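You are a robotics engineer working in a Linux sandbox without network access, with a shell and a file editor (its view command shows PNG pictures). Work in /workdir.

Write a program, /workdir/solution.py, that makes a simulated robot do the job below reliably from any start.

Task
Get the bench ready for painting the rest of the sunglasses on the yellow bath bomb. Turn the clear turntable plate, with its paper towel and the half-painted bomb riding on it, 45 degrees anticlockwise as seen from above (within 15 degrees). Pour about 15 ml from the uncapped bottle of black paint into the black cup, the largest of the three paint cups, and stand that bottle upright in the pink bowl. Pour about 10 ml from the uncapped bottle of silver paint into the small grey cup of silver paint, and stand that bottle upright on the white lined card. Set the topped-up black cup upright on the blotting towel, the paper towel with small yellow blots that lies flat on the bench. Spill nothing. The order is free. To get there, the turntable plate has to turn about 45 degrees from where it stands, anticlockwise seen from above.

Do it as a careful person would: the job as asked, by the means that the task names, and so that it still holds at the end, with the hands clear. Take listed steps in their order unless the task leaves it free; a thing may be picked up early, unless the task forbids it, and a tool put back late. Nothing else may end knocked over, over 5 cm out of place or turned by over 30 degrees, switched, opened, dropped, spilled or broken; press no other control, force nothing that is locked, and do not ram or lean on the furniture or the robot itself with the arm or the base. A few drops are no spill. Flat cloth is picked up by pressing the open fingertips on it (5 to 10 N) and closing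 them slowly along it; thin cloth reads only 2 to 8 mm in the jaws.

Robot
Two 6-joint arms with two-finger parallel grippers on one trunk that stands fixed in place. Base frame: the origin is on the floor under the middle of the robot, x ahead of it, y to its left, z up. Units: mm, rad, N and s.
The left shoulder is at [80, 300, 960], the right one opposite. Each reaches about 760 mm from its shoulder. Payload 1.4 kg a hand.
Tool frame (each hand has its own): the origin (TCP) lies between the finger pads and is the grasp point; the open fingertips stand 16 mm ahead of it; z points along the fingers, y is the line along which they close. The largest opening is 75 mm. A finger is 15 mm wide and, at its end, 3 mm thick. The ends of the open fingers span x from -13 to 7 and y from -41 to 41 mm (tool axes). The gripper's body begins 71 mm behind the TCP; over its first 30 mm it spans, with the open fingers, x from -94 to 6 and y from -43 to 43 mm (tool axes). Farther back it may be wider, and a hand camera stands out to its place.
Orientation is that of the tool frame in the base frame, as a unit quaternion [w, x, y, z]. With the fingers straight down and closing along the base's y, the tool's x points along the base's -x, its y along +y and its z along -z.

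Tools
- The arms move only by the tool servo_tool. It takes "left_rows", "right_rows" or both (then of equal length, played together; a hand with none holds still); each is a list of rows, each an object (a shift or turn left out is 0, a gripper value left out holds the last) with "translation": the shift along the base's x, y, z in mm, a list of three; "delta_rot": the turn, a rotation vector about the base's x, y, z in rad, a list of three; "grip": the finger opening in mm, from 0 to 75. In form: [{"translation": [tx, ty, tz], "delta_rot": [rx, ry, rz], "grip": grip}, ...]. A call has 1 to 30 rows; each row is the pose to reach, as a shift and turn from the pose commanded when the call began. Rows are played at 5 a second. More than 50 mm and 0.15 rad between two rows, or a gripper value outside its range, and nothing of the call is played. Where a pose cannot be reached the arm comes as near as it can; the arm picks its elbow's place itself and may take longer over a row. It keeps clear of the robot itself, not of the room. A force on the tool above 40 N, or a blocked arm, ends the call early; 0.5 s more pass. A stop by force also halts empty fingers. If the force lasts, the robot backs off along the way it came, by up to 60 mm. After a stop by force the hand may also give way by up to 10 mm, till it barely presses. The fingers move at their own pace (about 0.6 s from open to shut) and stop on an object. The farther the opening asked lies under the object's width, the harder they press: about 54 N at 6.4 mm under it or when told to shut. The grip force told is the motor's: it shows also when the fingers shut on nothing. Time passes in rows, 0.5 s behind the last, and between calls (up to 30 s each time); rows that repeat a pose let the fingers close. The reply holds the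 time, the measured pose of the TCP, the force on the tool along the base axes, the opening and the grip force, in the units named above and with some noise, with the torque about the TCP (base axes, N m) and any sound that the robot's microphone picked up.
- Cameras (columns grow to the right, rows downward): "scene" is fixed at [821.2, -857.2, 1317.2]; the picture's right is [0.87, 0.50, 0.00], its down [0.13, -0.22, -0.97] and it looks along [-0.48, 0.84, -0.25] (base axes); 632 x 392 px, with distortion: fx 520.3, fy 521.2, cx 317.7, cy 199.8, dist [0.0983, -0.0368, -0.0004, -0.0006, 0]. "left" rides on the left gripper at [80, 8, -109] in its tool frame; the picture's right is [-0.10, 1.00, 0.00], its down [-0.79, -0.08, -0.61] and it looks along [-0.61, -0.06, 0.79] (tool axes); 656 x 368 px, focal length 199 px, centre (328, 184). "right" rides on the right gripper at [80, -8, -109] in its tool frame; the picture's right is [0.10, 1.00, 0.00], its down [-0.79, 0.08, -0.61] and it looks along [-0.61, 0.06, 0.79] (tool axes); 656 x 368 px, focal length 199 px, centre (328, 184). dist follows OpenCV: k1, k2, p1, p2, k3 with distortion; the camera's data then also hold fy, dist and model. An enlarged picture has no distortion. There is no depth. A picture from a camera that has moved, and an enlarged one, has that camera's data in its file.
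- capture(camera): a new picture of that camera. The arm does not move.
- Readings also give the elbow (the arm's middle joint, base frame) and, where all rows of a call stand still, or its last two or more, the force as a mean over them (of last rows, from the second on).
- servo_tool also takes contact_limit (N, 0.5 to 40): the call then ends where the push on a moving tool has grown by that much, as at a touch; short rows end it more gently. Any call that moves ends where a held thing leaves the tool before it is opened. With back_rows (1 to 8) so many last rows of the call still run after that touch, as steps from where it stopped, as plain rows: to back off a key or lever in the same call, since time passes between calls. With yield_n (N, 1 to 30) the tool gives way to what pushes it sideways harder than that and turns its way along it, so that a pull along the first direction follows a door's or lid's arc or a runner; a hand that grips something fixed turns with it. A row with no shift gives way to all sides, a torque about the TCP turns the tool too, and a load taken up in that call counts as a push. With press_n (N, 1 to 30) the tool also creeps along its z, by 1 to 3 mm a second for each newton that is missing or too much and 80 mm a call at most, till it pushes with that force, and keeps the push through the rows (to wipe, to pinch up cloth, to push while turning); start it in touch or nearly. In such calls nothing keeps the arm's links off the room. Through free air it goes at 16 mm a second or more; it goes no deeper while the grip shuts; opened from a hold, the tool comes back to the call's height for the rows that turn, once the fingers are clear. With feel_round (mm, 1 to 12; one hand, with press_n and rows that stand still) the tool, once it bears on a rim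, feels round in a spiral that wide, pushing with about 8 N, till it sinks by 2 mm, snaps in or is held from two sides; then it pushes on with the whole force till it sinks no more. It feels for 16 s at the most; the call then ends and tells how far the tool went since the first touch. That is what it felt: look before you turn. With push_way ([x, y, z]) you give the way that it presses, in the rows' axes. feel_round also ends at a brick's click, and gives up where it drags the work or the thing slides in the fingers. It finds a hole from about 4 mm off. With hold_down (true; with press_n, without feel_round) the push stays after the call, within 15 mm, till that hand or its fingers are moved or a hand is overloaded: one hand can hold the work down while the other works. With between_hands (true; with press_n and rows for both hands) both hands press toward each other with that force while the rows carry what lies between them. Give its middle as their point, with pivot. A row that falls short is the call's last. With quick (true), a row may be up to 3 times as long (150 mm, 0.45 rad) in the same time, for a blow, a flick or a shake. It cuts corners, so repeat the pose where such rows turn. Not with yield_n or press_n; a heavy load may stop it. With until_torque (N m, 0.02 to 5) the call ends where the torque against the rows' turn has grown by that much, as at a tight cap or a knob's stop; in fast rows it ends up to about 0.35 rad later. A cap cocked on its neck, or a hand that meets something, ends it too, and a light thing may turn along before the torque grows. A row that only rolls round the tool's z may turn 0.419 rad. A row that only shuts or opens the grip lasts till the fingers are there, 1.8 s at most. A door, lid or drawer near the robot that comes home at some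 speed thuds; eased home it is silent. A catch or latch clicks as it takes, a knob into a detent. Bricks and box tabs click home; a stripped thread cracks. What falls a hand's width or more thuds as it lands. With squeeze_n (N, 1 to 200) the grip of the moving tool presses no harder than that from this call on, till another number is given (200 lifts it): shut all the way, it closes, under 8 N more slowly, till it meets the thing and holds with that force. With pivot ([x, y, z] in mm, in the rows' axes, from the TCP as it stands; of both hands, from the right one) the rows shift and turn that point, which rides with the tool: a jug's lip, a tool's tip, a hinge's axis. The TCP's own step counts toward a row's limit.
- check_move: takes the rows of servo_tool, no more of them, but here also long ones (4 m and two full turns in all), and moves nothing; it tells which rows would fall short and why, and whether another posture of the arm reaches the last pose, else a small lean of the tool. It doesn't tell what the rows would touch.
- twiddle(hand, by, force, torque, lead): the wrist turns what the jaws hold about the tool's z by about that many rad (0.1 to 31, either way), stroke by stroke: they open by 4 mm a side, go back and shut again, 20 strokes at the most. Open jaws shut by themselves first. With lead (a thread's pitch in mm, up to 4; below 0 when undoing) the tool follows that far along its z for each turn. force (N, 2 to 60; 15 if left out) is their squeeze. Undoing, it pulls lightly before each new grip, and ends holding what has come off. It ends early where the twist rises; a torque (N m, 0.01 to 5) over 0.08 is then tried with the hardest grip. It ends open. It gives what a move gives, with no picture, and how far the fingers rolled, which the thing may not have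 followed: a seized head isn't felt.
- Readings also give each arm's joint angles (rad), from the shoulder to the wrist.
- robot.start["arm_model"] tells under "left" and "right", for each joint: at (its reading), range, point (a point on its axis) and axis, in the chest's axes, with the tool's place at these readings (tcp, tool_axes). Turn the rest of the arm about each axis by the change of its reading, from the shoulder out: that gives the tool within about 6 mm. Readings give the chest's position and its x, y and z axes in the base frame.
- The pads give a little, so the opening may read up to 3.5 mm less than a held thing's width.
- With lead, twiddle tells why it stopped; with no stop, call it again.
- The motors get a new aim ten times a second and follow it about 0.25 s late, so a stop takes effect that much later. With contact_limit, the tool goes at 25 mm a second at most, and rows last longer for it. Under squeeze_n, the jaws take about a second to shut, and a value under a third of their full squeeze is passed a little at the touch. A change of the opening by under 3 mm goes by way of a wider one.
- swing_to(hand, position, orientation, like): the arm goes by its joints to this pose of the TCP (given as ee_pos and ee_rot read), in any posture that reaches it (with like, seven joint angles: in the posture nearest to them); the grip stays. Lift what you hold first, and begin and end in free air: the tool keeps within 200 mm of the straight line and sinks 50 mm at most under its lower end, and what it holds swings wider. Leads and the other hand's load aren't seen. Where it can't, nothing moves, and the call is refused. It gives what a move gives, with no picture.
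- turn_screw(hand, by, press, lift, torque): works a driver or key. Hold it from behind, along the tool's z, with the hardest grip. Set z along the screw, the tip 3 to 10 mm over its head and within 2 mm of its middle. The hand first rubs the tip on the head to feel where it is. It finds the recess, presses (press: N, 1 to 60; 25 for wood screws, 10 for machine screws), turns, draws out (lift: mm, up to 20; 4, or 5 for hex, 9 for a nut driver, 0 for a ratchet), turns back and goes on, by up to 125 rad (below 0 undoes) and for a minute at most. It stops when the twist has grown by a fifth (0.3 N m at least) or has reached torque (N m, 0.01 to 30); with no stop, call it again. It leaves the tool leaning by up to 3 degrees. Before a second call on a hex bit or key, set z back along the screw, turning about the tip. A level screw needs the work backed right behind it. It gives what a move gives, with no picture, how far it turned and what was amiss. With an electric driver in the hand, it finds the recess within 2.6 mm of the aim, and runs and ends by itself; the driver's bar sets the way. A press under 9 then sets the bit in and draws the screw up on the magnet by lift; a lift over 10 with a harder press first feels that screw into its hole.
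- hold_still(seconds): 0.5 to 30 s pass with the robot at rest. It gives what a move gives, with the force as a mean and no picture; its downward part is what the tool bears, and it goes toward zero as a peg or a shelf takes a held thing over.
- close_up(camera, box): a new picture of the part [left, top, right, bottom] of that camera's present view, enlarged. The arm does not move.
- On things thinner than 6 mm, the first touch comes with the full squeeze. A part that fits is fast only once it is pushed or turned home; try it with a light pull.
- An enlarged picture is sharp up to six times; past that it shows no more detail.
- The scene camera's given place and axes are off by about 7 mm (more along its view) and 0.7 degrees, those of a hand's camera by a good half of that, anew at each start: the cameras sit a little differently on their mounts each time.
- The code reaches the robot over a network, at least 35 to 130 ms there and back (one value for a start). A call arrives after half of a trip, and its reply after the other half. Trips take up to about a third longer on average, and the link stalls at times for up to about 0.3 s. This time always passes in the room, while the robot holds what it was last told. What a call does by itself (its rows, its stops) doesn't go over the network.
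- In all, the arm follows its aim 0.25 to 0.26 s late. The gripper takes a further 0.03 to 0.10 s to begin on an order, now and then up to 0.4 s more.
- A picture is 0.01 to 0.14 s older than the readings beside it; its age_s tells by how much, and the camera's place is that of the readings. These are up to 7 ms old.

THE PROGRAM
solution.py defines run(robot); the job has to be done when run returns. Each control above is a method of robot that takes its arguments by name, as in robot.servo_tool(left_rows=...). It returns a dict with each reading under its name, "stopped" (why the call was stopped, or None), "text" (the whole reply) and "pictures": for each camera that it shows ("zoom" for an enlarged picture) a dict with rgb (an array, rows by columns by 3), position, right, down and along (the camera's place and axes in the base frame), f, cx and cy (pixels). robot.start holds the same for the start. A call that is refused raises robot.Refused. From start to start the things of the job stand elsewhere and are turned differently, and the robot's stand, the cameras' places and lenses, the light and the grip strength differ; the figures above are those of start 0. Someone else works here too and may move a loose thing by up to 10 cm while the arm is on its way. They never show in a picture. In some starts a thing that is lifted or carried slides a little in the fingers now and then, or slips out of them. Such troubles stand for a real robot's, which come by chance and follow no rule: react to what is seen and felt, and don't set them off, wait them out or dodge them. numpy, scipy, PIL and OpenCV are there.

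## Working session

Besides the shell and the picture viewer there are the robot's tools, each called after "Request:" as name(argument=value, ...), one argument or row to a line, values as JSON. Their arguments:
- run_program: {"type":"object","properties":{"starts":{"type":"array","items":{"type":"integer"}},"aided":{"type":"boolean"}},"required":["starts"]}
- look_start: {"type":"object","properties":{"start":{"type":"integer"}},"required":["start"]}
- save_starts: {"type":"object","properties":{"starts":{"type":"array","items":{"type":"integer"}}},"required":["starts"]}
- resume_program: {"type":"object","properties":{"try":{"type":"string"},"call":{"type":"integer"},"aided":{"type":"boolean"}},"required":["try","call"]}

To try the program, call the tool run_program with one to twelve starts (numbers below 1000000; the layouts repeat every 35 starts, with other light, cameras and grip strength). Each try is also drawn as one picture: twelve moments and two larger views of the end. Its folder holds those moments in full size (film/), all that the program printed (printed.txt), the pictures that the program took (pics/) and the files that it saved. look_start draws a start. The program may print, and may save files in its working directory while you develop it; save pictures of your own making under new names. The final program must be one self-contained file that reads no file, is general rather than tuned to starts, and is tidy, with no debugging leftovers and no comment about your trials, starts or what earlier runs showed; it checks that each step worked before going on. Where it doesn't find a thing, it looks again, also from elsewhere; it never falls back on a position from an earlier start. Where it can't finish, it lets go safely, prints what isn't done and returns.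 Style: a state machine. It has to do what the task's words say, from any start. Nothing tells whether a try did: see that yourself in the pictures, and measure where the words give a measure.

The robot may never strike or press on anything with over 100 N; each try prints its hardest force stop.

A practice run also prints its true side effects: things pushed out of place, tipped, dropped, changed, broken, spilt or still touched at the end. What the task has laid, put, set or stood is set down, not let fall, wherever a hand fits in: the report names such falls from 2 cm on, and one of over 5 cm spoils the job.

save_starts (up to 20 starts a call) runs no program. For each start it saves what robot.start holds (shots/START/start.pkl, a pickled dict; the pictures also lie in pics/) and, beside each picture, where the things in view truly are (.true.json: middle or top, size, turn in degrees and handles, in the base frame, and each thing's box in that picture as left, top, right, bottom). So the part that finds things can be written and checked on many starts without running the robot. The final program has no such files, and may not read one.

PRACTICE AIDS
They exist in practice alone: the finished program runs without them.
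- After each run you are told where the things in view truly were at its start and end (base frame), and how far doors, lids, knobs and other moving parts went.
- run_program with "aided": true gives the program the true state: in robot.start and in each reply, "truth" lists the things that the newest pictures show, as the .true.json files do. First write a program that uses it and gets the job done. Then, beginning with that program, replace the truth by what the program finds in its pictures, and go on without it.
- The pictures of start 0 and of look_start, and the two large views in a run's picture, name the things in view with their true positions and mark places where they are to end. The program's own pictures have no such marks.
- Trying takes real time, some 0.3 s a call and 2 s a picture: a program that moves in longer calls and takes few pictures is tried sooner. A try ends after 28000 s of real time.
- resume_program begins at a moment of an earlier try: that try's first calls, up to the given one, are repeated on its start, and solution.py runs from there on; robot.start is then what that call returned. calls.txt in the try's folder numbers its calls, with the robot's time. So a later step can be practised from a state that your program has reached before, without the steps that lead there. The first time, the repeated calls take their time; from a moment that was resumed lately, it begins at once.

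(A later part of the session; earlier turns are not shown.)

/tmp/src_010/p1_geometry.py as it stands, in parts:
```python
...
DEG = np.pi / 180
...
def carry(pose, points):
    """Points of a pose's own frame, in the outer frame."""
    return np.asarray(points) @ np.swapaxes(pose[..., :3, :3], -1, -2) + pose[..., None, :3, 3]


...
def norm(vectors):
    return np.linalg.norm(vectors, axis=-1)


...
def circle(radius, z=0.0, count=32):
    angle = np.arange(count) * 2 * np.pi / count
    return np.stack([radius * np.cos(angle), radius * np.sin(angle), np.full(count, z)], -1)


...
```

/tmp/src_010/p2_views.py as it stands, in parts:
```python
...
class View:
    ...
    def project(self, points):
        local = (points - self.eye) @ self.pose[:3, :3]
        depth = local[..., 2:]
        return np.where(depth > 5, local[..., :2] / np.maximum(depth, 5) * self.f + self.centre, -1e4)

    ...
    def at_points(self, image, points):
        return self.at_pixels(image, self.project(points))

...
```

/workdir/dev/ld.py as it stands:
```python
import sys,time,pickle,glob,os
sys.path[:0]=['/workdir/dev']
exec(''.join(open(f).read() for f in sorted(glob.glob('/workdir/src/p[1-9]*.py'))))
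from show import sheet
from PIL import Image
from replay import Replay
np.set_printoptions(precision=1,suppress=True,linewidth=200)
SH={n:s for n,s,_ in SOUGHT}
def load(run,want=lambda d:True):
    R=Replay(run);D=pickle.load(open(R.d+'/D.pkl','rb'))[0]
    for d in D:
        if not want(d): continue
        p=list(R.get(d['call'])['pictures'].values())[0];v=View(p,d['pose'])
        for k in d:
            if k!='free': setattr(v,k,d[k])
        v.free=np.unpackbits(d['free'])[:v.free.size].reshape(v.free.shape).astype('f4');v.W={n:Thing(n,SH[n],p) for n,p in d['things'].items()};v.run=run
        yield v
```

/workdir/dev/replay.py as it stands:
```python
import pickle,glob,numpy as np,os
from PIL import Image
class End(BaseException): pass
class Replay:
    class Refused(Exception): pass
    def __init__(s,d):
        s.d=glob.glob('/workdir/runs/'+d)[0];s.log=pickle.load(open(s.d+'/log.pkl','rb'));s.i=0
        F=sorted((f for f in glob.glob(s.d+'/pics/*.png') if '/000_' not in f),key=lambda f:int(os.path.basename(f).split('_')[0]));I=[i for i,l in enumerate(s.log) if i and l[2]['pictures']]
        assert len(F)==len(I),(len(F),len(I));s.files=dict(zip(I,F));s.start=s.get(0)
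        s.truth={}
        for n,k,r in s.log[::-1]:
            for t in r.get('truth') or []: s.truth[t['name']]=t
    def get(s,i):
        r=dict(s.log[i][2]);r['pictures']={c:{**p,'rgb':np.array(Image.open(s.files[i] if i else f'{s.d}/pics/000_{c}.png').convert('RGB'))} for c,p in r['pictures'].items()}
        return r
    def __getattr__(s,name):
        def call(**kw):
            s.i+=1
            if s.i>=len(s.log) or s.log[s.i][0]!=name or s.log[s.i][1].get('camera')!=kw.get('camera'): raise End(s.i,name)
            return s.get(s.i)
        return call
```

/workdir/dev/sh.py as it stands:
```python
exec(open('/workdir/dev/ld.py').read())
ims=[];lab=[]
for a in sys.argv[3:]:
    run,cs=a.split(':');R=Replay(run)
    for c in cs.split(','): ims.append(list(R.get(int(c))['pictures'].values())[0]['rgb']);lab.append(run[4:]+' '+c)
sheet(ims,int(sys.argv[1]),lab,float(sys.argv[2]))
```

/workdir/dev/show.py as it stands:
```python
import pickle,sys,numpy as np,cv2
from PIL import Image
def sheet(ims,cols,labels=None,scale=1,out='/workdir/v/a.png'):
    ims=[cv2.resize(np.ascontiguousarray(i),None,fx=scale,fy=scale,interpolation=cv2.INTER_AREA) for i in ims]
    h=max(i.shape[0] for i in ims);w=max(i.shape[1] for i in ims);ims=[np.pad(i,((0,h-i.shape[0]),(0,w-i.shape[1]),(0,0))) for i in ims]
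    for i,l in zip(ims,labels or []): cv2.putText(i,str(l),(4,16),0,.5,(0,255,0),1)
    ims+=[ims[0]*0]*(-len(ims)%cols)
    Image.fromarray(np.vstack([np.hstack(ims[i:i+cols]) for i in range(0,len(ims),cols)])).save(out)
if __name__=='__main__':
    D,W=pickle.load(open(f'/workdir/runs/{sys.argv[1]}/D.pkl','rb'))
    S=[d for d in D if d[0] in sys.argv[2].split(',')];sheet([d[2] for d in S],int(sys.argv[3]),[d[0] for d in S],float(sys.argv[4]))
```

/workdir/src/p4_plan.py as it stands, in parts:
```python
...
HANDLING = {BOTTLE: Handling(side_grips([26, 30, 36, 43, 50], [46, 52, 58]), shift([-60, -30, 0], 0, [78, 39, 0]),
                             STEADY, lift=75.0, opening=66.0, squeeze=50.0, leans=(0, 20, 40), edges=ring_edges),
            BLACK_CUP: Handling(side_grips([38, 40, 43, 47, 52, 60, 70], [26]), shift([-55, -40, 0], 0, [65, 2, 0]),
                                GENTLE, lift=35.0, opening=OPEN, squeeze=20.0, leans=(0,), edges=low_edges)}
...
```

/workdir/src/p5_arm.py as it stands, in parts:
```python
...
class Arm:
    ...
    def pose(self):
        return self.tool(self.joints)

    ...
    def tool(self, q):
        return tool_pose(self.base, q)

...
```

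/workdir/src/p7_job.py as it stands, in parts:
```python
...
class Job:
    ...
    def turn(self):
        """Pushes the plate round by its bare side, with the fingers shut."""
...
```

View /workdir/v/a.png

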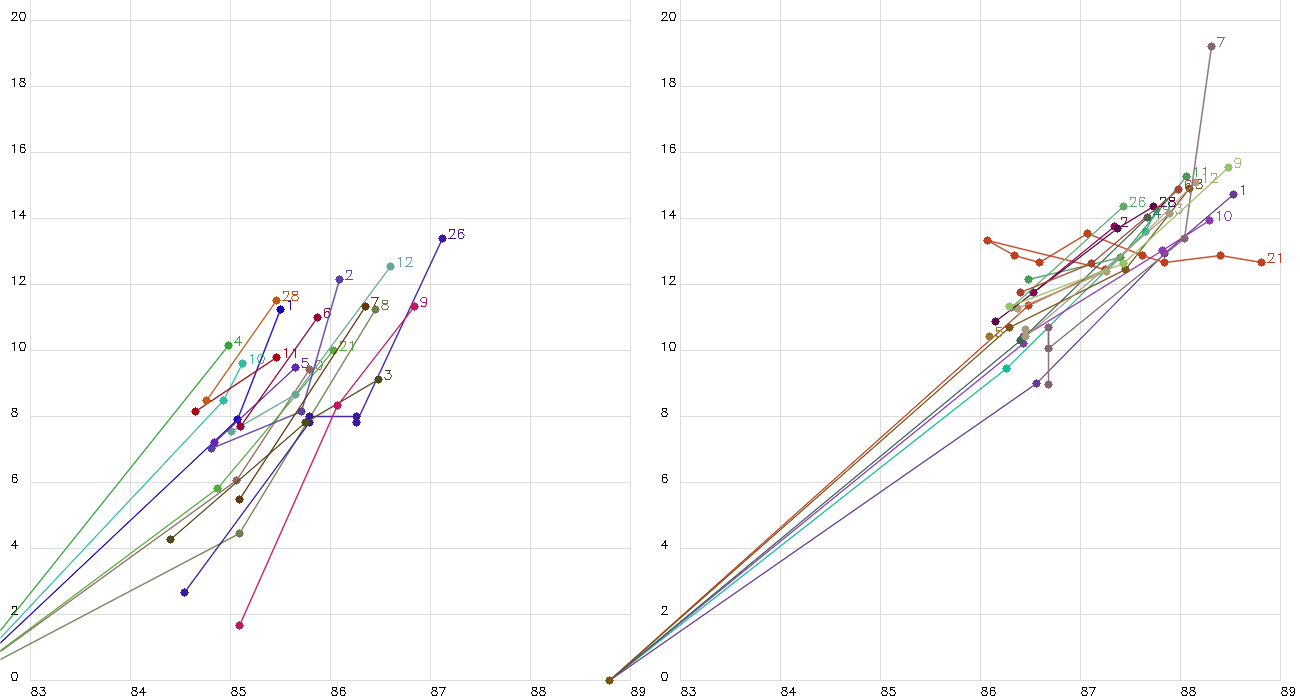

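```bash
cd /workdir && sed -n 1,110p src/p2*.py; sed -n 120,217p src/p1*.py
```

```text
# ---------------------------------------------------------------- pictures and the bench map

def blur(image, sigma):
    return cv2.GaussianBlur(image, (0, 0), sigma)


def camera_pose(picture):
    pose = shift(*picture["position"])
    axes = np.array([picture["right"], picture["down"], picture["along"]]).T
    pose[:3, :3] = Rotation.from_matrix(axes).as_matrix()
    return pose


class Grid:
    """Level points in rows (along x) and columns (along y)."""

    def __init__(self, low, high, cell):
        self.low, self.cell = np.array(low, float), cell
        x, y = np.meshgrid(*(np.arange(a, b, cell) for a, b in zip(low, high)), indexing="ij")
        self.xy = np.stack([x, y], -1)
        self.shape = x.shape

    @classmethod
    def around(cls, centre, reach, cell):
        return cls(centre[:2] - reach, centre[:2] + reach, cell)


BENCH_GRID = Grid((290, -850), (980, 750), 1.5)


class View:
    """A picture without distortion, and the pose of the camera that took it."""

    def __init__(self, picture, pose=None):
        self.rgb, self.f = picture["rgb"], picture["f"]
        self.centre = np.array([picture["cx"], picture["cy"]]) - 0.5
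        self.lens = np.array([[self.f, 0, self.centre[0]], [0, self.f, self.centre[1]], [0, 0, 1]])
        self.free = np.ones(self.rgb.shape[:2], np.float32)
        if "dist" in picture:
            lens = self.lens.copy()
            lens[1, 1] = picture["fy"]
            self.rgb, self.free = (cv2.undistort(a, lens, np.array(picture["dist"], float), None, self.lens)
                                   for a in (self.rgb, self.free))
        self.size = np.array(self.free.shape[::-1])
        self.pose = camera_pose(picture) if pose is None else pose
        self.expected = self.pose
        red, green, blue = np.moveaxis(np.log(self.rgb.astype(np.float32) + 6), -1, 0)
        self.tones = np.dstack([(red + green + blue) / 3, red - green, green - blue])
        self.bench_tone = np.zeros(3, np.float32)
        self.located = False

    @property
    def eye(self):
        return self.pose[:3, 3]

    def project(self, points):
        local = (points - self.eye) @ self.pose[:3, :3]
        depth = local[..., 2:]
        return np.where(depth > 5, local[..., :2] / np.maximum(depth, 5) * self.f + self.centre, -1e4)

    def rays(self, pixels):
        """Directions in the camera's own axes."""
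        return np.concatenate([(pixels - self.centre) / self.f, np.ones(pixels.shape[:-1] + (1,))], -1)

    def at_pixels(self, image, pixels):
        pixels = pixels.astype(np.float32)
        flat = cv2.remap(image, pixels.reshape(-1, pixels.shape[-2], 2), None, cv2.INTER_LINEAR)
        return flat.reshape(pixels.shape[:-1] + image.shape[2:])

    def at_points(self, image, points):
        return self.at_pixels(image, self.project(points))

    def from_above(self, image, grid, z):
        """The image as it would lie on the level plane at height z."""
        plane = np.array([[0, grid.cell, grid.low[0] - self.eye[0]],
                          [grid.cell, 0, grid.low[1] - self.eye[1]], [0, 0, z - self.eye[2]]])
        warp = self.lens @ self.pose[:3, :3].T @ plane
        out = cv2.warpPerspective(image, warp, grid.shape[::-1], flags=cv2.INTER_LINEAR | cv2.WARP_INVERSE_MAP)
        rows, columns = np.ogrid[:grid.shape[0], :grid.shape[1]]
        out[warp[2, 0] * columns < 5 - warp[2, 2] - warp[2, 1] * rows] = 0
        return out

    def outline(self, points):
        """The convex outline, in pixels, of those of the points that lie ahead."""
        pixels = self.project(points)
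        pixels = pixels[pixels[:, 0] != -1e4].astype(np.float32)
        return cv2.convexHull(pixels)[:, 0] if len(pixels) > 2 else pixels

    def cover(self, mask, points, value=0):
        outline = self.outline(points)
        if len(outline) > 2:
            cv2.fillConvexPoly(mask, np.round(outline).astype(np.int32), value)

    def hide(self, balls):
        """Marks what lies behind a convex set of balls as not seen."""
        ways = np.array([w for w in itertools.product((-1, 0, 1), repeat=3) if any(w)], float)
        skin = balls[:, None, :3] + (balls[:, None, 3:] + 1) * ways / norm(ways)[:, None]
        self.cover(self.free, skin.reshape(-1, 3))

    def texture(self):
        """The bench top's mottle from above, and where it shows. Also learns the bench's colour."""
        tones = self.from_above(self.tones, BENCH_GRID, BENCH)
        seen = self.from_above(self.free, BENCH_GRID, BENCH) > 0.99
        seen &= norm(BENCH_GRID.xy - self.eye[:2]) < 4.5 * (self.eye[2] - BENCH)
        if seen.sum() < 1000:
            return np.zeros((2,) + BENCH_GRID.shape, np.float32)
        smooth = blur(tones, 1.0)
        sample = smooth[seen][::5]
        self.bench_tone = np.median(sample[sample[:, 0] > np.percentile(sample[:, 0], 75) - 0.4], 0)
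        off = smooth - self.bench_tone


# ---------------------------------------------------------------- the arm's build

UPPER_ARM, FOREARM, WRIST_LINK = 264.0, (245.0, 60.0), 74.0
FINGERS_DOWN = np.diag([-1.0, 1.0, -1.0, 1.0])
WRIST_TO_TCP = np.array([44.0, 0.0, 166.3])
JOINT_LOW = np.array([-1.6, -1.0, -1.12, -3.1, -1.536, -2.059])
JOINT_HIGH = np.array([1.6, 2.059, 1.48, -0.035, 1.536, 2.059])


def joints_of(hand, reply):
    """Six joint angles, zero with the forearm level and the fingers down, alike for both arms."""
    q, side = reply[hand + "_joint angles"], HANDS[hand]
    return np.array([-side * q[0], q[1], q[3] - np.pi / 2, q[4] - np.pi / 2,
                     side * (q[5] - np.pi / 2), side * q[6]])


def links(base, q):
    """The poses of upper arm, forearm, wrist and tool, for an arm that stands on the pose base."""
    q = np.moveaxis(np.asarray(q, float), -1, 0)
    upper = base @ turn("z", q[0]) @ shift(20, 0, 0) @ turn("y", q[1])
    fore = upper @ shift(0, 0, UPPER_ARM) @ turn("y", q[2])
    wrist = fore @ shift(FOREARM[0], 0, FOREARM[1]) @ turn("y", q[3]) @ shift(0, 0, -WRIST_LINK)
    tool = wrist @ turn("x", q[4]) @ turn("z", q[5]) @ (FINGERS_DOWN @ shift(*WRIST_TO_TCP))
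    return upper, fore, wrist, tool


def tool_pose(base, q):
    return links(base, q)[3]


def solve_joints(base, pose):
    """Joint angles for tool poses. Out of reach, the elbow comes out beyond its limit."""
    pose = np.linalg.inv(base) @ pose
    wrist = pose[..., :3, 3] - pose[..., :3, :3] @ WRIST_TO_TCP
    heading = np.arctan2(wrist[..., 1], wrist[..., 0])
    m = turn("z", -heading) @ pose @ FINGERS_DOWN
    pitch = np.arctan2(m[..., 0, 2], m[..., 2, 2])
    out = norm(wrist[..., :2]) - 20 + WRIST_LINK * np.sin(pitch)
    up = wrist[..., 2] + WRIST_LINK * np.cos(pitch)
    span = np.hypot(out, up)
    cosine = (UPPER_ARM ** 2 + span ** 2 - np.hypot(*FOREARM) ** 2) / (2 * UPPER_ARM * span)
    shoulder = np.arctan2(out, up) - np.arccos(np.clip(cosine, -1, 1))
    fore = np.arctan2(out - UPPER_ARM * np.sin(shoulder),
                      up - UPPER_ARM * np.cos(shoulder)) - np.arctan2(*FOREARM)
    return np.stack([heading, shoulder, fore - shoulder, pitch - fore,
                     -np.arcsin(np.clip(m[..., 1, 2], -1, 1)),
                     np.arctan2(m[..., 1, 0], m[..., 1, 1])], -1)


def joint_room(q):
    """How far the joints are from their nearest limit."""
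    return np.minimum(q - JOINT_LOW, JOINT_HIGH - q).min(-1)


def joint_line(*postures, spacing=0.025):
    """Closely spaced postures along straight lines through the given ones."""
    out = [np.array(postures[:1], float)]
    for a, b in zip(postures, postures[1:]):
        count = int(np.abs(np.subtract(b, a) * [1, 1, 1, 0.6, 0.5, 0.4]).max() / spacing) + 2
        out.append(np.linspace(a, b, count)[1:])
    return np.concatenate(out)


# Bodies are sets of balls, each a row of x, y, z and radius.
FINGER = np.array([(x, thick / 2, z, thick / 2)
                   for z, back, front, thick in [(14, -4, 5, 4), (7, -11, 5, 5), (0, -19, 5, 6),
                                                 (-9, -27, 4, 8), (-19, -34, 2, 12),
                                                 (-31, -42, 0, 16), (-44, -55, -2, 22),
                                                 (-58, -83, -3, 26)]
                   for x in np.linspace(back, front, int((front - back) / max(9, thick)) + 2)])
PALM = np.array([(x, y, -73, 14) for x in (-83, -57, -31, -5) for y in (-32, -11, 11, 32)], float)
BARREL = np.array([(-44, 0, z, 31) for z in (-100, -125, -150, -175)] + [(-83, 0, -97, 16)], float)
ARM_LINKS = [np.array([(0, 0, z, 45) for z in range(66, 265, 66)], float),
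             np.array([(x, 0, 58, 40) for x in range(0, 246, 49)], float),
             np.array([(45, 0, 0, 34), (70, 0, 0, 36), (60, 0, 25, 32)], float)]


def carry_balls(pose, balls):
    centres = carry(pose, balls[:, :3])
    return np.concatenate([centres, np.broadcast_to(balls[:, 3:], centres.shape[:-1] + (1,))], -1)


def finger_balls(opening):
    return [(FINGER + [0, opening / 2, 0, 0]) * [1, side, 1, 1] for side in (1, -1)]


def arm_parts(base, q, opening, mount):
    """The arm as a list of convex parts. The last two are the camera's stalk and the camera."""
    camera = mount[:3, 3] - 13 * mount[:3, 2]
    stalk = np.c_[np.linspace([-10, 0, camera[2]], camera, 6)[:-1], np.full(5, 8.0)]
    *arm, tool = links(base, q)
    gripper = finger_balls(opening) + [PALM, BARREL, stalk, np.r_[camera, 19.0][None]]
    return ([carry_balls(pose, part) for pose, part in zip(arm, ARM_LINKS)]
            + [carry_balls(tool, part) for part in gripper])
```

```bash
cd /workdir && cat > dev/ge.py <<'E'
exec(open('/workdir/dev/ld.py').read())
for run in sys.argv[1:]:
    T=open(f'runs/{run}/trace.txt').read().split('\n');C={int(l.split()[0]) for l in T if 'edges held' in l};h=None
    for v in load(run,lambda d:d['tag']=='close'):
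        if not v.held: h=None
        if v.call not in C or 'bottle' not in v.load or h is not None: continue
        h=v.hold
        cam=v.pose@np.linalg.inv(v.mount)
        A=np.arange(20,45,.05);out=[]
        for y in (-.1,0,.1):
            P=v.mount[:3,3]+100*np.c_[-np.cos(A*DEG),0*A+y,np.sin(A*DEG)]
            t=v.at_points(v.tones,carry(cam,P)[None])[0,:,0];ok=t>0
            g=np.diff(t)*ok[:-1]*np.roll(ok,3)[:-1];out.append(A[g.argmax()])
        r=carry(h,circle(13.4,88.3))-v.mount[:3,3];a=np.arctan2(r[:,2],-r[:,0])/DEG
        gi=np.linalg.inv(h)
        print(run,v.call,v.hand,np.array(out),'ring',np.array([a.min(),a.max()]),'grip z %.0f pitch %.0f'%(gi[2,3],-np.arcsin(gi[2,2])/DEG),v.mount[:3,3])
E
OMP_NUM_THREADS=1 python3 dev/ge.py $(cd runs; ls -d 011*)
```

```text
011_start11 113 right [35.5 29.8 29.8] ring [32.9 36.7] grip z 46 pitch 36 [  75.1  -13.3 -101.4]
011_start11 221 left [31.1 31.1 31.1] ring [33.7 37.2] grip z 46 pitch 36 [  79.3    8.5 -106.1]
011_start11 297 left [31.1 31.1 31.2] ring [33.2 36.8] grip z 45 pitch 36 [  79.3    8.5 -106.1]
011_start12 83 left [32.7 32.7 32.8] ring [34.9 39.2] grip z 47 pitch 30 [  77.5    5.8 -107.6]
011_start12 192 left [32.7 32.7 32.8] ring [34.2 38.4] grip z 44 pitch 31 [  77.5    5.8 -107.6]
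011_start2 88 right [31.3 34.  34. ] ring [34.7 37.9] grip z 44 pitch 36 [  80.3  -11.5 -111.7]
011_start2 154 right [31.3 34.  34. ] ring [34.8 38. ] grip z 44 pitch 36 [  80.3  -11.5 -111.7]
011_start2 210 right [37.6 34.  34. ] ring [35.6 38.8] grip z 47 pitch 36 [  80.3  -11.5 -111.7]
011_start2 317 left [27.9 27.9 27.9] ring [30.7 34.7] grip z 44 pitch 36 [  79.9    4.4 -100.9]
011_start26 83 right [31.2 31.2 31.2] ring [33.8 37.3] grip z 46 pitch 36 [  77.6   -7.9 -104.9]
011_start26 226 right [31.2 31.2 31.2] ring [33.6 37.2] grip z 46 pitch 36 [  77.6   -7.9 -104.9]
011_start26 297 right [31.2 31.2 31.2] ring [33.3 37. ] grip z 46 pitch 36 [  77.6   -7.9 -104.9]
011_start28 85 right [31.6 31.6 31.6] ring [33.9 37.3] grip z 46 pitch 36 [  83.    -9.  -109.2]
011_start28 170 left [34.  29.2 29.2] ring [32.9 36.6] grip z 48 pitch 36 [  80.2    7.3 -103.4]
011_start3 84 left [32.2 32.2 32.2] ring [33.6 37.1] grip z 45 pitch 36 [  78.3    5.2 -107.3]
011_start3 194 left [32.2 32.2 32.2] ring [34.5 38. ] grip z 47 pitch 36 [  78.3    5.2 -107.3]
011_start3 269 left [32.2 32.2 32.2] ring [33.6 37.1] grip z 44 pitch 36 [  78.3    5.2 -107.3]
011_start3 337 left [32.2 32.2 32.2] ring [34.5 38. ] grip z 47 pitch 36 [  78.3    5.2 -107.3]
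011_start3 393 left [32.2 32.2 32.2] ring [33.3 36.8] grip z 43 pitch 36 [  78.3    5.2 -107.3]
011_start5 85 right [32.9 32.9 32.9] ring [35.3 38.5] grip z 48 pitch 36 [  83.5   -5.  -111.9]
011_start5 175 left [31.8 31.8 31.8] ring [33.4 36.9] grip z 45 pitch 36 [  81.     6.6 -108.1]
011_start6 96 right [33.9 33.8 33.8] ring [35.8 38.9] grip z 48 pitch 35 [  83.6   -9.7 -113.6]
011_start6 182 left [31.1 31.1 43.6] ring [33.1 36.5] grip z 46 pitch 36 [  88.7   10.2 -111.7]
011_start7 85 right [33.2 33.1 33.1] ring [35.  39.1] grip z 46 pitch 30 [  80.5   -4.4 -110.4]
011_start7 175 right [33.1 33.1 33.1] ring [34.2 38.3] grip z 44 pitch 30 [  80.5   -4.4 -110.4]
011_start7 253 right [33.2 33.2 33.1] ring [35.2 38.4] grip z 47 pitch 36 [  80.5   -4.4 -110.4]
011_start7 308 right [33.2 33.1 33.1] ring [34.9 39.1] grip z 46 pitch 30 [  80.5   -4.4 -110.4]
011_start9 115 right [34.3 37.3 34.3] ring [35.8 38.9] grip z 47 pitch 36 [  84.    -8.4 -115. ]
011_start9 222 left [30.4 30.4 30.4] ring [33.6 37.3] grip z 48 pitch 36 [  80.5    6.8 -105.5]
```

```bash
cd /workdir && grep -h -A12 "grip 0.00 w 6[01]" runs/01[01]*/trace.txt | grep "edges held" | head -50 | cut -c1-100 | awk '{printf "%s | ", $0} NR%2==0{print ""}'; awk '$1>=392 && $1<=412' runs/011_start2/trace.txt | cut -c1-150;  python3 dev/sh.py 3 0.8 011_start2:400,405,410 011_start7:400,404,412
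```

```text
300 431.2   edges held [ 4.3 -0.3 -0.9  0.2  1.8 -0. ] 0.84 | 304 435.6   edges held [-0.   0.1 -0.2  0.   0.3 -0. ] 0.92 | 
319 440.8   edges held [ 3.7  0.4 -0.2  0.   0.3 -0. ] 0.84 | 323 444.6   edges held [ 3.7  0.4 -0.4 -0.   1.1  0. ] 0.89 | 
388 550.9   edges held [ 4.8 -0.4 -0.6  0.2  0.2 -0. ] 0.81 | 392 555.0   edges held [ 4.3 -0.3 -0.4  0.4  0.4 -0. ] 0.83 | 
303 438.3   edges held [ 3.1 -0.3  0.1  0.5 -0.1  0. ] 0.85 | 307 442.4   edges held [ 4.2 -0.8 -0.3 -0.5  0.3  0. ] 0.89 | 
385 574.8   edges held [ 3.4 -0.6 -0.2 -0.2 -0.  -0. ] 0.86 | 389 578.8   edges held [-0.2  0.   0.2  0.1 -0.3  0. ] 0.95 | 
302 458.6   edges held [ 1.2 -0.2  1.1  0.5 -2.1  0. ] 0.87 | 306 462.8   edges held [ 1.7 -0.4 -0.7 -1.3  0.4  0. ] 0.90 | 
410 565.1   edges held [-8.6  0.7 13.1  1.2 -2.2  0. ] 0.59 | 387 561.2   edges held [ 1.5  0.2  1.2  0.4 -2.2  0. ] 0.87 | 
391 565.1   edges held [ 1.1 -0.1 -0.4 -0.6  0.6  0. ] 0.92 | 279 410.8   edges held [ 1.7  0.1  0.4  0.3  0.2 -0. ] 0.87 | 
283 415.4   edges held [ 2.2 -0.2  0.1 -0.1  0.9  0. ] 0.91 | 301 433.7   edges held [ 1.8 -0.6  0.5  0.2 -0.2  0. ] 0.86 | 
305 437.8   edges held [ 1.8 -0.6  0.6  0.2 -0.1  0. ] 0.92 | 400 586.6   edges held [ 2.2 -0.9  0.2 -1.1 -0.8 -0. ] 0.90 | 
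404 590.9   edges held [ 2.2 -0.9  0.1 -1.1 -0.5 -0. ] 0.92 | 333 517.6   edges held [ 3.8  0.3  0.5  0.  -1.4  0. ] 0.88 | 
337 521.9   edges held [ 0.2 -0.   0.2 -0.  -0.4 -0. ] 0.96 | 392 548.5   went left [450.8  52.9 991.9] [-0.69, 0.28, 0.06, -1.01, 0.48, 0.52]
393 548.5 view left True [ 0.1  0.5 -2.   0.2  0.3  0.1] 
394 548.5   edges stand [-2.1  1.  -0.1  0.3  0.3 -0. ] 0.79
395 551.3   move 90.00 [-0.  -1.2 -0.6 -0.3  0.  -0.1] sag [  1   2   5 -10  -4  -1]
396 551.3 view left True [-1.  -1.3 -0.1  0.  -0.1 -0.2] 
397 551.3   edges stand [ 0.1 -0.9  0.4 -0.2  0.1  0. ] 0.74
398 553.5   move 60.00 [ 0.3  0.3  1.4 -0.1 -0.1  0.2] sag [ 1  1  3 -7 -3  1]
399 555.1   move 60.00 [ 0.4  0.1  2.2 -0.2 -0.2  0.2] sag [ 2 -1  1 -5 -2  3]
400 556.6   move 60.00 [-0.5 -1.   1.3  0.1 -0.1 -0.2] sag [-1 -2 -1 -3  0  1]
400 556.6   settle [ 1.1 -0.3 -0.6 -0.3  0.1  0. ] -> [-0.5 -1.   1.3  0.1 -0.1 -0.2]
404 562.9   move 60.00 [-0.1 -0.5 -0.7 -0.2  0.1 -0.2] sag [ 1  2 -1 -6 -3 -2]
405 562.9 view left False [0. 0. 0. 0. 0. 0.] 
406 562.9   edges stand [ 0.6  0.8 -0.1  0.1  0.2 -0. ] 0.61
406 562.9   settle [ 0.5  0.3 -0.7 -0.2  0.1 -0.2] -> [ 0.5  0.3 -0.7 -0.2  0.1 -0.2]
407 565.1   grip 0.00 w 61.10 f 17.90 z 927.72
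408 565.1 view left True [ 0.1  0.5 -0.5  0.1  0.1  0. ]  held [503.7  52.7 918.9] 0.22 TRUE [499.0, 50.0, 918.0] 0 w 61.10
409 565.1 view left True [ 0.2  0.1 -0.1  0.  -0.   0. ]  held [503.4  52.8 917.9] 0.02 TRUE [499.0, 50.0, 918.0] 0 w 61.10
410 565.1   edges held [-8.6  0.7 13.1  1.2 -2.2  0. ] 0.59
410 565.1 !! Moved('the black cup has slid in the fingers')
410 565.1 == RECOVER black cup
411 567.1   grip 0.00 w 61.10 f 17.60 z 926.31
411 567.1 == PUT_BACK black cup
411 567.1 !! NoRoom('there is no room to set down the black cup')
411 567.1 == RECOVER black cup
412 569.2   grip 0.00 w 61.10 f 17.50 z 926.31
412 569.2 == PUT_BACK black cup
412 569.2 !! NoRoom('there is no room to set down the black cup')
412 569.2 == RECOVER black cupTraceback (most recent call last):
  File "/workdir/dev/sh.py", line 5, in <module>
    for c in cs.split(','): ims.append(list(R.get(int(c))['pictures'].values())[0]['rgb']);lab.append(run[4:]+' '+c)
                                       ~~~~~~~~~~~~~~~~~~~~~~~~~~~~~~~~~~~~~~~~^^^
IndexError: list index out of range
```

```bash
cd /workdir && cat > dev/ov.py <<'E'
exec(open('/workdir/dev/ld.py').read())
ims=[];lab=[]
for a in sys.argv[3:]:
    run,cs=a.split(':');cs=[int(c) for c in cs.split(',')]
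    for v in load(run,lambda d:d['call'] in cs):
        im=(255*(v.rgb/255.)**.6).astype('u1')
        if v.load:
            p=v.tool@v.hold;sh=SH[v.load];P,N=HANDLING[sh].edges(sh,(np.linalg.inv(p)@v.pose)[:3,3])
            for q in v.project(carry(p,P)): cv2.circle(im,tuple(q.round().astype(int).tolist()),2,(255,0,0),-1)
        ims.append(im);lab.append('%s:%d'%(run[4:],v.call))
sheet(ims,int(sys.argv[1]),lab,float(sys.argv[2]))
E
python3 dev/ov.py 3 0.8 011_start2:406,409,410 011_start7:400,404,412
```

```text
(no output)
```

View /workdir/v/a.png

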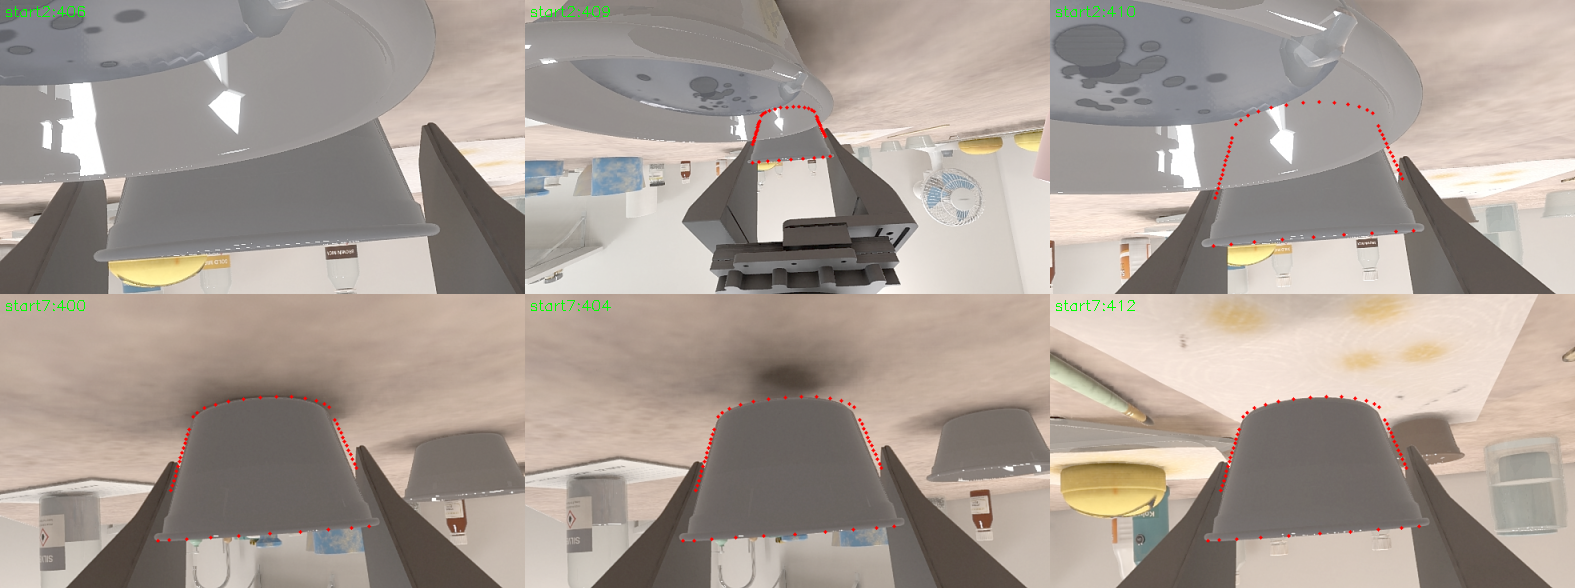

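```bash
cd /workdir && for r in runs/01[01]*; do echo $r $(grep -m1 -A1 search $r/trace.txt | cut -d' ' -f5-) "|" $(grep -m1 -B2 "INSPECTED turntable" $r/trace.txt | cut -d' ' -f3- ); done; cat > dev/py.py <<'E'
exec(open('/workdir/dev/ld.py').read())
for rd in sorted(glob.glob('runs/'+sys.argv[1])):
    L=pickle.load(open(f'{rd}/log.pkl','rb'));o=[]
    for i,(n,k,r) in enumerate(L[:120]):
        T={t['name']:t for t in r.get('truth') or []};p=T.get('turntable plate');w=T.get('sprayed paper towel')
        if p and w:
            c=np.array(w['own_corners']);e=np.diff(c[:3],axis=0);e=e[norm(e).argmax()];o.append((p['now'],p['pivot'][:2],round(np.arctan(e[1]/e[0])/DEG,1)))
    print(rd,o[0],o[-1])
E
python3 dev/py.py '01[01]*'
```

```text
runs/010_start0 search [772. -24.] 35.00 0.74 refine [772.8 -23.6] 32.80 0.85 | search [774.8 -21.6] 70.00 0.66 refine [775.8 -24.5] 69.74 0.68 INSPECTED turntable [775.8 -24.5 900. ] 69.74 TRUE [773.0, -29.0, 916.0] 48.7
runs/010_start1 search [ 760. -452.] 30.00 0.72 refine [ 758.1 -450.1] 30.96 0.84 | search [ 760.1 -448.1] 70.00 0.65 refine [ 761.6 -449. ] 71.41 0.96 INSPECTED turntable [ 761.6 -449. 900. ] 71.41 TRUE [773.0, -429.0, 916.0] 42.8
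runs/010_start10 search [824. 20.] 30.00 0.72 refine [824.4 20.7] 32.48 0.86 | search [826.4 22.7] 70.00 0.58 refine [827.5 21. ] 68.77 0.79 INSPECTED turntable [827.5 21. 900. ] 68.77 TRUE [822.0, 21.0, 916.0] 50.0
runs/010_start21 search [784. 24.] 30.00 0.74 refine [780.9 24.4] 32.63 0.87 | search [786.9 22.4] 75.00 0.69 refine [783.7 24.3] 73.82 0.82 INSPECTED turntable [783.7 24.3 900. ] 73.82 TRUE [773.0, 21.0, 916.0] 48.2
runs/010_start4 search [768. 72.] 35.00 0.73 refine [766.9 70.6] 32.66 0.82 | search [772.9 72.6] 70.00 0.66 refine [770.3 71.4] 70.93 0.79 INSPECTED turntable [770.3 71.4 900. ] 70.93 TRUE [772.0, 71.0, 916.0] 47.3
runs/010_start8 search [780. 172.] 30.00 0.75 refine [776.1 171.8] 32.06 0.83 | search [782.1 173.8] 75.00 0.68 refine [781.3 173.2] 73.78 0.89 INSPECTED turntable [781.3 173.2 900. ] 73.78 TRUE [774.0, 171.0, 916.0] 42.8
runs/011_start11 search [776. -28.] 30.00 0.73 refine [773. -27.1] 32.90 0.96 | search [775. -25.1] 70.00 0.65 refine [777.3 -27.5] 68.73 0.79 INSPECTED turntable [777.3 -27.5 900. ] 68.73 TRUE [773.0, -30.0, 916.0] 46.0
runs/011_start12 search [780. 68.] 30.00 0.76 refine [777.3 67.9] 32.18 0.81 | search [783.3 69.9] 75.00 0.69 refine [780.4 69.3] 74.92 0.86 INSPECTED turntable [780.4 69.3 900. ] 74.92 TRUE [772.0, 71.0, 916.0] 50.6
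runs/011_start2 search [780. -24.] 35.00 0.73 refine [777.5 -25. ] 32.89 0.85 | search [783.5 -23. ] 75.00 0.62 refine [779.9 -25.5] 77.30 0.75 INSPECTED turntable [779.9 -25.5 900. ] 77.30 TRUE [773.0, -29.0, 916.0] 50.5
runs/011_start26 search [ 768. -440.] 30.00 0.75 refine [ 765.5 -441.5] 31.64 0.98 | search [ 767.5 -439.5] 70.00 0.64 refine [ 768.4 -440.6] 67.79 0.79 INSPECTED turntable [ 768.4 -440.6 900. ] 67.79 TRUE [772.0, -429.0, 916.0] 44.0
runs/011_start28 search [816. 28.] 30.00 0.72 refine [812.3 27.1] 32.95 0.90 | search [818.3 29.1] 75.00 0.63 refine [816.1 27.8] 73.00 0.79 INSPECTED turntable [816.1 27.8 900. ] 73.00 TRUE [823.0, 21.0, 916.0] 47.9
runs/011_start3 search [772. 44.] 30.00 0.74 refine [770.9 45.6] 30.22 0.83 | search [772.9 43.6] 70.00 0.66 refine [772.7 44.8] 70.33 0.71 INSPECTED turntable [772.7 44.8 900. ] 70.33 TRUE [773.0, 71.0, 916.0] 48.2
runs/011_start5 search [780. -52.] 30.00 0.76 refine [776.7 -51.2] 30.68 0.88 | search [778.7 -53.2] 75.00 0.58 refine [777.4 -53.4] 72.43 0.68 INSPECTED turntable [777.4 -53.4 900. ] 72.43 TRUE [772.0, -29.0, 916.0] 52.5
runs/011_start6 search [772. -20.] 35.00 0.74 refine [772.1 -21.4] 33.00 0.82 | search [774.1 -19.4] 70.00 0.68 refine [773.9 -21. ] 70.70 0.82 INSPECTED turntable [773.9 -21. 900. ] 70.70 TRUE [772.0, -29.0, 916.0] 48.1
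runs/011_start7 search [784. -72.] 35.00 0.77 refine [782.2 -70.8] 33.50 0.93 | search [784.2 -68.8] 70.00 0.62 refine [782.9 -72.9] 70.28 0.68 INSPECTED turntable [782.9 -72.9 900. ] 70.28 TRUE [772.0, -79.0, 916.0] 45.9
runs/011_start9 search [768. -20.] 35.00 0.74 refine [765.3 -19.3] 33.37 0.89 | search [767.3 -17.3] 60.00 0.61 refine [769.3 -19.6] 60.64 0.68 INSPECTED turntable [769.3 -19.6 900. ] 60.64 TRUE [774.0, -30.0, 916.0] 45.9
runs/010_start0 (0.0, [772.0, -29.0], np.float64(32.5)) (48.7, [773.0, -29.0], np.float64(69.7))
runs/010_start1 (0.0, [772.0, -429.0], np.float64(32.5)) (42.8, [773.0, -429.0], np.float64(72.5))
runs/010_start10 (0.0, [822.0, 21.0], np.float64(32.5)) (50.0, [822.0, 21.0], np.float64(68.9))
runs/010_start21 (0.0, [772.0, 21.0], np.float64(32.5)) (48.2, [773.0, 21.0], np.float64(73.9))
runs/010_start4 (0.0, [772.0, 71.0], np.float64(32.5)) (47.3, [772.0, 71.0], np.float64(70.7))
runs/010_start8 (0.0, [772.0, 171.0], np.float64(32.5)) (42.8, [774.0, 171.0], np.float64(74.0))
runs/011_start11 (0.0, [772.0, -29.0], np.float64(32.5)) (46.0, [773.0, -30.0], np.float64(68.3))
runs/011_start12 (0.0, [772.0, 71.0], np.float64(32.5)) (50.6, [772.0, 71.0], np.float64(75.2))
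runs/011_start2 (0.0, [772.0, -29.0], np.float64(32.5)) (50.5, [773.0, -29.0], np.float64(77.0))
runs/011_start26 (0.0, [772.0, -429.0], np.float64(32.5)) (44.0, [772.0, -429.0], np.float64(68.3))
runs/011_start28 (0.0, [822.0, 21.0], np.float64(32.5)) (47.9, [823.0, 21.0], np.float64(72.8))
runs/011_start3 (0.0, [772.0, 71.0], np.float64(32.5)) (48.2, [773.0, 71.0], np.float64(72.5))
runs/011_start5 (0.0, [772.0, -29.0], np.float64(32.5)) (52.5, [772.0, -29.0], np.float64(74.6))
runs/011_start6 (0.0, [772.0, -29.0], np.float64(32.5)) (48.1, [772.0, -29.0], np.float64(70.4))
runs/011_start7 (0.0, [772.0, -79.0], np.float64(32.5)) (45.9, [772.0, -79.0], np.float64(69.4))
runs/011_start9 (0.0, [772.0, -29.0], np.float64(32.5)) (45.8, [774.0, -30.0], np.float64(59.4))
```

```bash
cd /workdir && cat > dev/py.py <<'E'
exec(open('/workdir/dev/ld.py').read())
for rd in sys.argv[1:]:
    L=pickle.load(open(f'runs/{rd}/log.pkl','rb'));P=pickle.load(open(f'runs/{rd}/D.pkl','rb'));M={m[0]:m for m in P[4]} if len(P)>4 else {};print(rd);last=None
    P0=P[0][0]['things']['turntable']
    for i,(n,k,r) in enumerate(L[:75]):
        T={t['name']:t for t in r.get('truth') or []};p=T.get('turntable plate');w=T.get('sprayed paper towel');b=T.get('half-painted bath bomb')
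        if p and w and i>38:
            c=np.array(w['own_corners']);e=np.diff(c[:3],axis=0);e=e[norm(e).argmax()]
            s=''
            if i in M:
                t=np.linalg.inv(P0@turn('z',p['now']*DEG))@M[i][2];s=(carry(t,[[1,0,14]])[0],'z',t[:3,2].round(2).tolist(),'x',t[:3,0].round(2).tolist(),np.array(r[M[i][1]+'_wrist_force']))
                if t[2,3]>70: continue
            elif last==p['now']: continue
            last=p['now']
            print(' ',i,n[:5],p['now'],'tow %.1f'%(np.arctan(e[1]/e[0])/DEG-32.5),c[:,2],b and (b['centre'],b.get('turn',b.get('yaw'))),*s)
    print(b,p)
E
python3 dev/py.py 011_start9 010_start8
```

```text
011_start9
  40 captu 0.0 tow -0.0 [915. 915. 918. 919.] ([766.0, -28.0, 936.0], -90.0)
  41 servo 0.0 tow -0.0 [915. 915. 918. 919.] ([766.0, -28.0, 936.0], -90.0) [-48.1  94.9  55.2] z [0.35, -0.83, -0.44] x [0.72, 0.54, -0.44] [ 3.3 -1.5  2.1]
  42 servo 0.0 tow -0.0 [915. 915. 918. 919.] ([766.0, -28.0, 936.0], -90.0) [-47.5  93.4  48.5] z [0.35, -0.83, -0.44] x [0.72, 0.54, -0.44] [ 0.4 -0.1  2.5]
  43 servo 0.0 tow -0.0 [915. 915. 918. 919.] ([766.0, -28.0, 936.0], -90.0) [-48.4  92.   39.2] z [0.35, -0.83, -0.43] x [0.71, 0.53, -0.45] [-0.1  0.7  1.4]
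  44 servo 0.0 tow -0.0 [915. 915. 918. 919.] ([766.0, -28.0, 936.0], -90.0) [-51.   91.5  26.1] z [0.34, -0.83, -0.44] x [0.71, 0.54, -0.45] [0.1 0.6 2. ]
  46 servo 0.0 tow -0.0 [915. 915. 918. 919.] ([766.0, -28.0, 936.0], -90.0) [-50.   93.2  19. ] z [0.34, -0.83, -0.44] x [0.71, 0.54, -0.45] [-0.6  0.5  1.4]
  47 servo 0.0 tow -0.0 [915. 915. 918. 919.] ([766.0, -28.0, 936.0], -90.0) [-49.9  91.2  14.5] z [0.34, -0.83, -0.44] x [0.72, 0.53, -0.45] [1.4 0.  0.9]
  48 servo 4.2 tow 4.3 [915. 914. 918. 919.] ([767.0, -29.0, 936.0], -86.0) [-44.3  88.2  13.9] z [0.28, -0.85, -0.44] x [0.75, 0.48, -0.45] [-6.6  3.2  0.7]
  49 servo 10.1 tow 9.9 [915. 914. 918. 919.] ([767.0, -30.0, 936.0], -81.0) [-40.5  85.9  15.8] z [0.2, -0.88, -0.44] x [0.8, 0.4, -0.44] [-8.1  5.8  0.7]
  50 servo 16.6 tow 16.3 [915. 914. 918. 919.] ([768.0, -31.0, 936.0], -75.0) [-40.   84.9  16.3] z [0.09, -0.9, -0.43] x [0.84, 0.31, -0.45] [-6.   4.5  0.2]
  51 servo 20.4 tow 16.5 [915. 914. 918. 919.] ([768.0, -31.0, 936.0], -75.0) [-41.   84.3  16.5] z [0.04, -0.9, -0.44] x [0.86, 0.25, -0.45] [-1.6  2.7 -0.8]
  52 servo 25.3 tow 18.6 [916. 913. 918. 919.] ([768.0, -31.0, 936.0], -73.0) [-45.3  84.4  13.6] z [-0.05, -0.9, -0.44] x [0.88, 0.18, -0.45] [-4.1  2.9  0.1]
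  53 servo 29.9 tow 22.6 [916. 913. 918. 919.] ([768.0, -31.0, 936.0], -69.0) [-47.8  83.9  13.4] z [-0.11, -0.89, -0.44] x [0.89, 0.11, -0.44] [-5.8  4.9  1.2]
  54 servo 34.5 tow 27.4 [916. 913. 918. 919.] ([768.0, -32.0, 936.0], -65.0) [-47.2  82.8  14.5] z [-0.19, -0.88, -0.44] x [0.89, 0.03, -0.45] [-5.   3.5  0.5]
  55 servo 38.5 tow 27.4 [923. 915. 918. 919.] ([768.0, -32.0, 936.0], -65.0) [-47.6  82.3  14.1] z [-0.25, -0.86, -0.44] x [0.89, -0.03, -0.45] [-12.5   8.9   0.5]
  56 servo 42.7 tow 27.4 [928. 914. 918. 919.] ([768.0, -32.0, 936.0], -65.0) [-49.4  82.4  15.5] z [-0.31, -0.84, -0.44] x [0.89, -0.09, -0.45] [-5.3  3.5  0.6]
  57 servo 46.2 tow 27.1 [928. 914. 918. 919.] ([768.0, -32.0, 936.0], -65.0) [-49.4  81.7  15.3] z [-0.37, -0.82, -0.43] x [0.88, -0.15, -0.46] [-6.7  5.1  0.2]
  59 servo 45.8 tow 27.1 [919. 913. 918. 919.] ([768.0, -32.0, 936.0], -65.0) [-51.2  84.7   6.4] z [-0.36, -0.82, -0.44] x [0.88, -0.14, -0.45] [ 7.6 -4.7 -0.5]
  60 servo 45.8 tow 26.9 [909. 911. 918. 919.] ([768.0, -32.0, 936.0], -65.0) [-47.   91.7   9.4] z [-0.35, -0.82, -0.45] x [0.88, -0.13, -0.45] [ 5.2 -3.4 -1.8]
  61 servo 45.9 tow 27.1 [926. 912. 918. 919.] ([768.0, -32.0, 936.0], -65.0) [-48.3  92.4  23.4] z [-0.36, -0.82, -0.44] x [0.88, -0.14, -0.45] [-0.3  0.  -2.4]
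  74 servo 45.9 tow 26.9 [909. 910. 918. 919.] ([768.0, -32.0, 936.0], -65.0) [-16.  103.2  51.8] z [0.54, -0.6, -0.6] x [-0.82, -0.53, -0.21] [0.  0.  0.8]
{'name': 'half-painted bath bomb', 'centre': [768.0, -32.0, 936.0], 'size': [68.0, 68.0, 34.0], 'yaw': -65.0, 'tilt': 0, 'foot_top_z': [919.0, 953.0]} {'name': 'turntable plate', 'centre': [774.0, -30.0, 916.0], 'handles': [[700.0, -12.0, 916.0]], 'moves': 'turns', 'axis': [0.0, 0.0, 1.0], 'pivot': [774.0, -30.0, 918.0], 'now': 45.9, 'shut_open': [0.0, 360.0]}
010_start8
  39 captu 0.0 tow -0.0 [915. 915. 918. 919.] ([766.0, 172.0, 936.0], -90.0)
  40 servo 0.0 tow -0.0 [915. 915. 918. 919.] ([766.0, 172.0, 936.0], -90.0) [-50.   91.5  50.3] z [0.43, -0.75, -0.5] x [-0.9, -0.37, -0.23] [ 1.  -0.1  1.4]
  41 servo 0.0 tow -0.0 [915. 915. 918. 919.] ([766.0, 172.0, 936.0], -90.0) [-50.6  91.5  39.4] z [0.43, -0.75, -0.5] x [-0.9, -0.37, -0.22] [ 0.4 -0.2  1.9]
  42 servo 0.0 tow -0.0 [915. 915. 918. 919.] ([766.0, 172.0, 936.0], -90.0) [-49.8  89.8  28. ] z [0.43, -0.75, -0.5] x [-0.9, -0.37, -0.22] [ 0.2 -0.2  2.4]
  44 servo 0.0 tow -0.0 [915. 915. 918. 919.] ([766.0, 172.0, 936.0], -90.0) [-48.4  91.2  27.3] z [0.43, -0.75, -0.51] x [-0.9, -0.37, -0.22] [1.6 0.  1.8]
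  55 servo 0.0 tow -0.0 [915. 915. 918. 919.] ([766.0, 172.0, 936.0], -90.0) [-51.8  89.8  48.6] z [0.43, -0.75, -0.51] x [-0.9, -0.37, -0.22] [-1.7 -0.3  1.7]
  56 servo 0.0 tow -0.0 [915. 915. 918. 919.] ([766.0, 172.0, 936.0], -90.0) [-50.5  89.1  38.5] z [0.43, -0.75, -0.5] x [-0.9, -0.37, -0.22] [ 1.1 -0.9  2.3]
  57 servo 0.0 tow -0.0 [915. 915. 918. 919.] ([766.0, 172.0, 936.0], -90.0) [-50.5  89.8  25.1] z [0.43, -0.75, -0.51] x [-0.9, -0.37, -0.22] [-0.6 -0.4  2. ]
  59 servo 0.0 tow -0.0 [915. 915. 918. 919.] ([766.0, 172.0, 936.0], -90.0) [-49.6  90.1  22.2] z [0.43, -0.76, -0.5] x [-0.9, -0.37, -0.22] [ 0.2 -0.4  1.6]
  60 servo 0.0 tow -0.0 [915. 915. 918. 919.] ([766.0, 172.0, 936.0], -90.0) [-49.9  90.8  14.7] z [0.44, -0.75, -0.5] x [-0.9, -0.37, -0.23] [ 0.1 -0.3  1.5]
  61 servo 0.2 tow -0.0 [915. 915. 918. 919.] ([766.0, 172.0, 936.0], -90.0) [-51.8  81.1  12.1] z [0.43, -0.75, -0.5] x [-0.9, -0.37, -0.22] [-11.8  -0.8   0.2]
  62 servo 1.9 tow -0.0 [915. 914. 918. 919.] ([766.0, 172.0, 936.0], -90.0) [-58.1  75.4   8.3] z [0.4, -0.76, -0.51] x [-0.92, -0.34, -0.22] [ 5.8  0.6 -1.8]
  63 servo 5.9 tow 4.0 [915. 914. 918. 919.] ([766.0, 171.0, 936.0], -86.0) [-59.2  75.8   9.1] z [0.35, -0.79, -0.51] x [-0.94, -0.27, -0.22] [ 6.6  0.4 -1.7]
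  64 servo 13.7 tow 11.8 [915. 914. 918. 919.] ([766.0, 171.0, 936.0], -79.0) [-59.5  77.7  10.2] z [0.24, -0.82, -0.51] x [-0.96, -0.15, -0.22] [ 5.4  1.4 -2. ]
  65 servo 21.2 tow 19.3 [915. 914. 918. 919.] ([767.0, 170.0, 936.0], -72.0) [-58.8  78.8  10.6] z [0.12, -0.85, -0.51] x [-0.98, -0.01, -0.21] [ 0.3  1.4 -3.2]
  66 servo 27.5 tow 25.5 [915. 914. 918. 919.] ([767.0, 169.0, 936.0], -66.0) [-58.5  79.5  11.4] z [0.03, -0.86, -0.51] x [-0.97, 0.09, -0.21] [-8.4  0.9 -1.5]
  67 servo 35.0 tow 33.0 [920. 917. 917. 920.] ([769.0, 169.0, 937.0], -59.0) [-57.7  80.2  16.2] z [-0.08, -0.86, -0.51] x [-0.95, 0.22, -0.22] [-5.6  0.  -0.8]
  68 servo 41.5 tow 40.1 [915. 914. 918. 919.] ([770.0, 168.0, 936.0], -52.0) [-56.9  79.7  12.6] z [-0.18, -0.84, -0.51] x [-0.92, 0.33, -0.22] [-8.1  1.4 -1.5]
  70 servo 41.5 tow 40.1 [915. 914. 918. 919.] ([770.0, 168.0, 936.0], -52.0) [-55.7  82.3  10.5] z [-0.17, -0.85, -0.51] x [-0.92, 0.32, -0.22] [ 6.5 -0.8 -2.1]
  71 servo 42.8 tow 41.5 [915. 914. 918. 919.] ([770.0, 168.0, 936.0], -51.0) [-53.   83.9  28.1] z [-0.19, -0.86, -0.47] x [-0.91, 0.33, -0.24] [ 5.2 -1.7  0.1]
  72 servo 42.8 tow 41.5 [915. 914. 918. 919.] ([770.0, 168.0, 936.0], -51.0) [-50.5  88.   25. ] z [-0.19, -0.85, -0.49] x [-0.91, 0.34, -0.23] [-3.   0.6 -1.4]
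{'name': 'half-painted bath bomb', 'centre': [770.0, 168.0, 936.0], 'size': [68.0, 68.0, 34.0], 'yaw': -51.0, 'tilt': 0, 'foot_top_z': [919.0, 953.0]} {'name': 'turntable plate', 'centre': [774.0, 171.0, 916.0], 'handles': [[701.0, 191.0, 916.0]], 'moves': 'turns', 'axis': [0.0, 0.0, 1.0], 'pivot': [774.0, 171.0, 918.0], 'now': 42.8, 'shut_open': [0.0, 360.0]}
```

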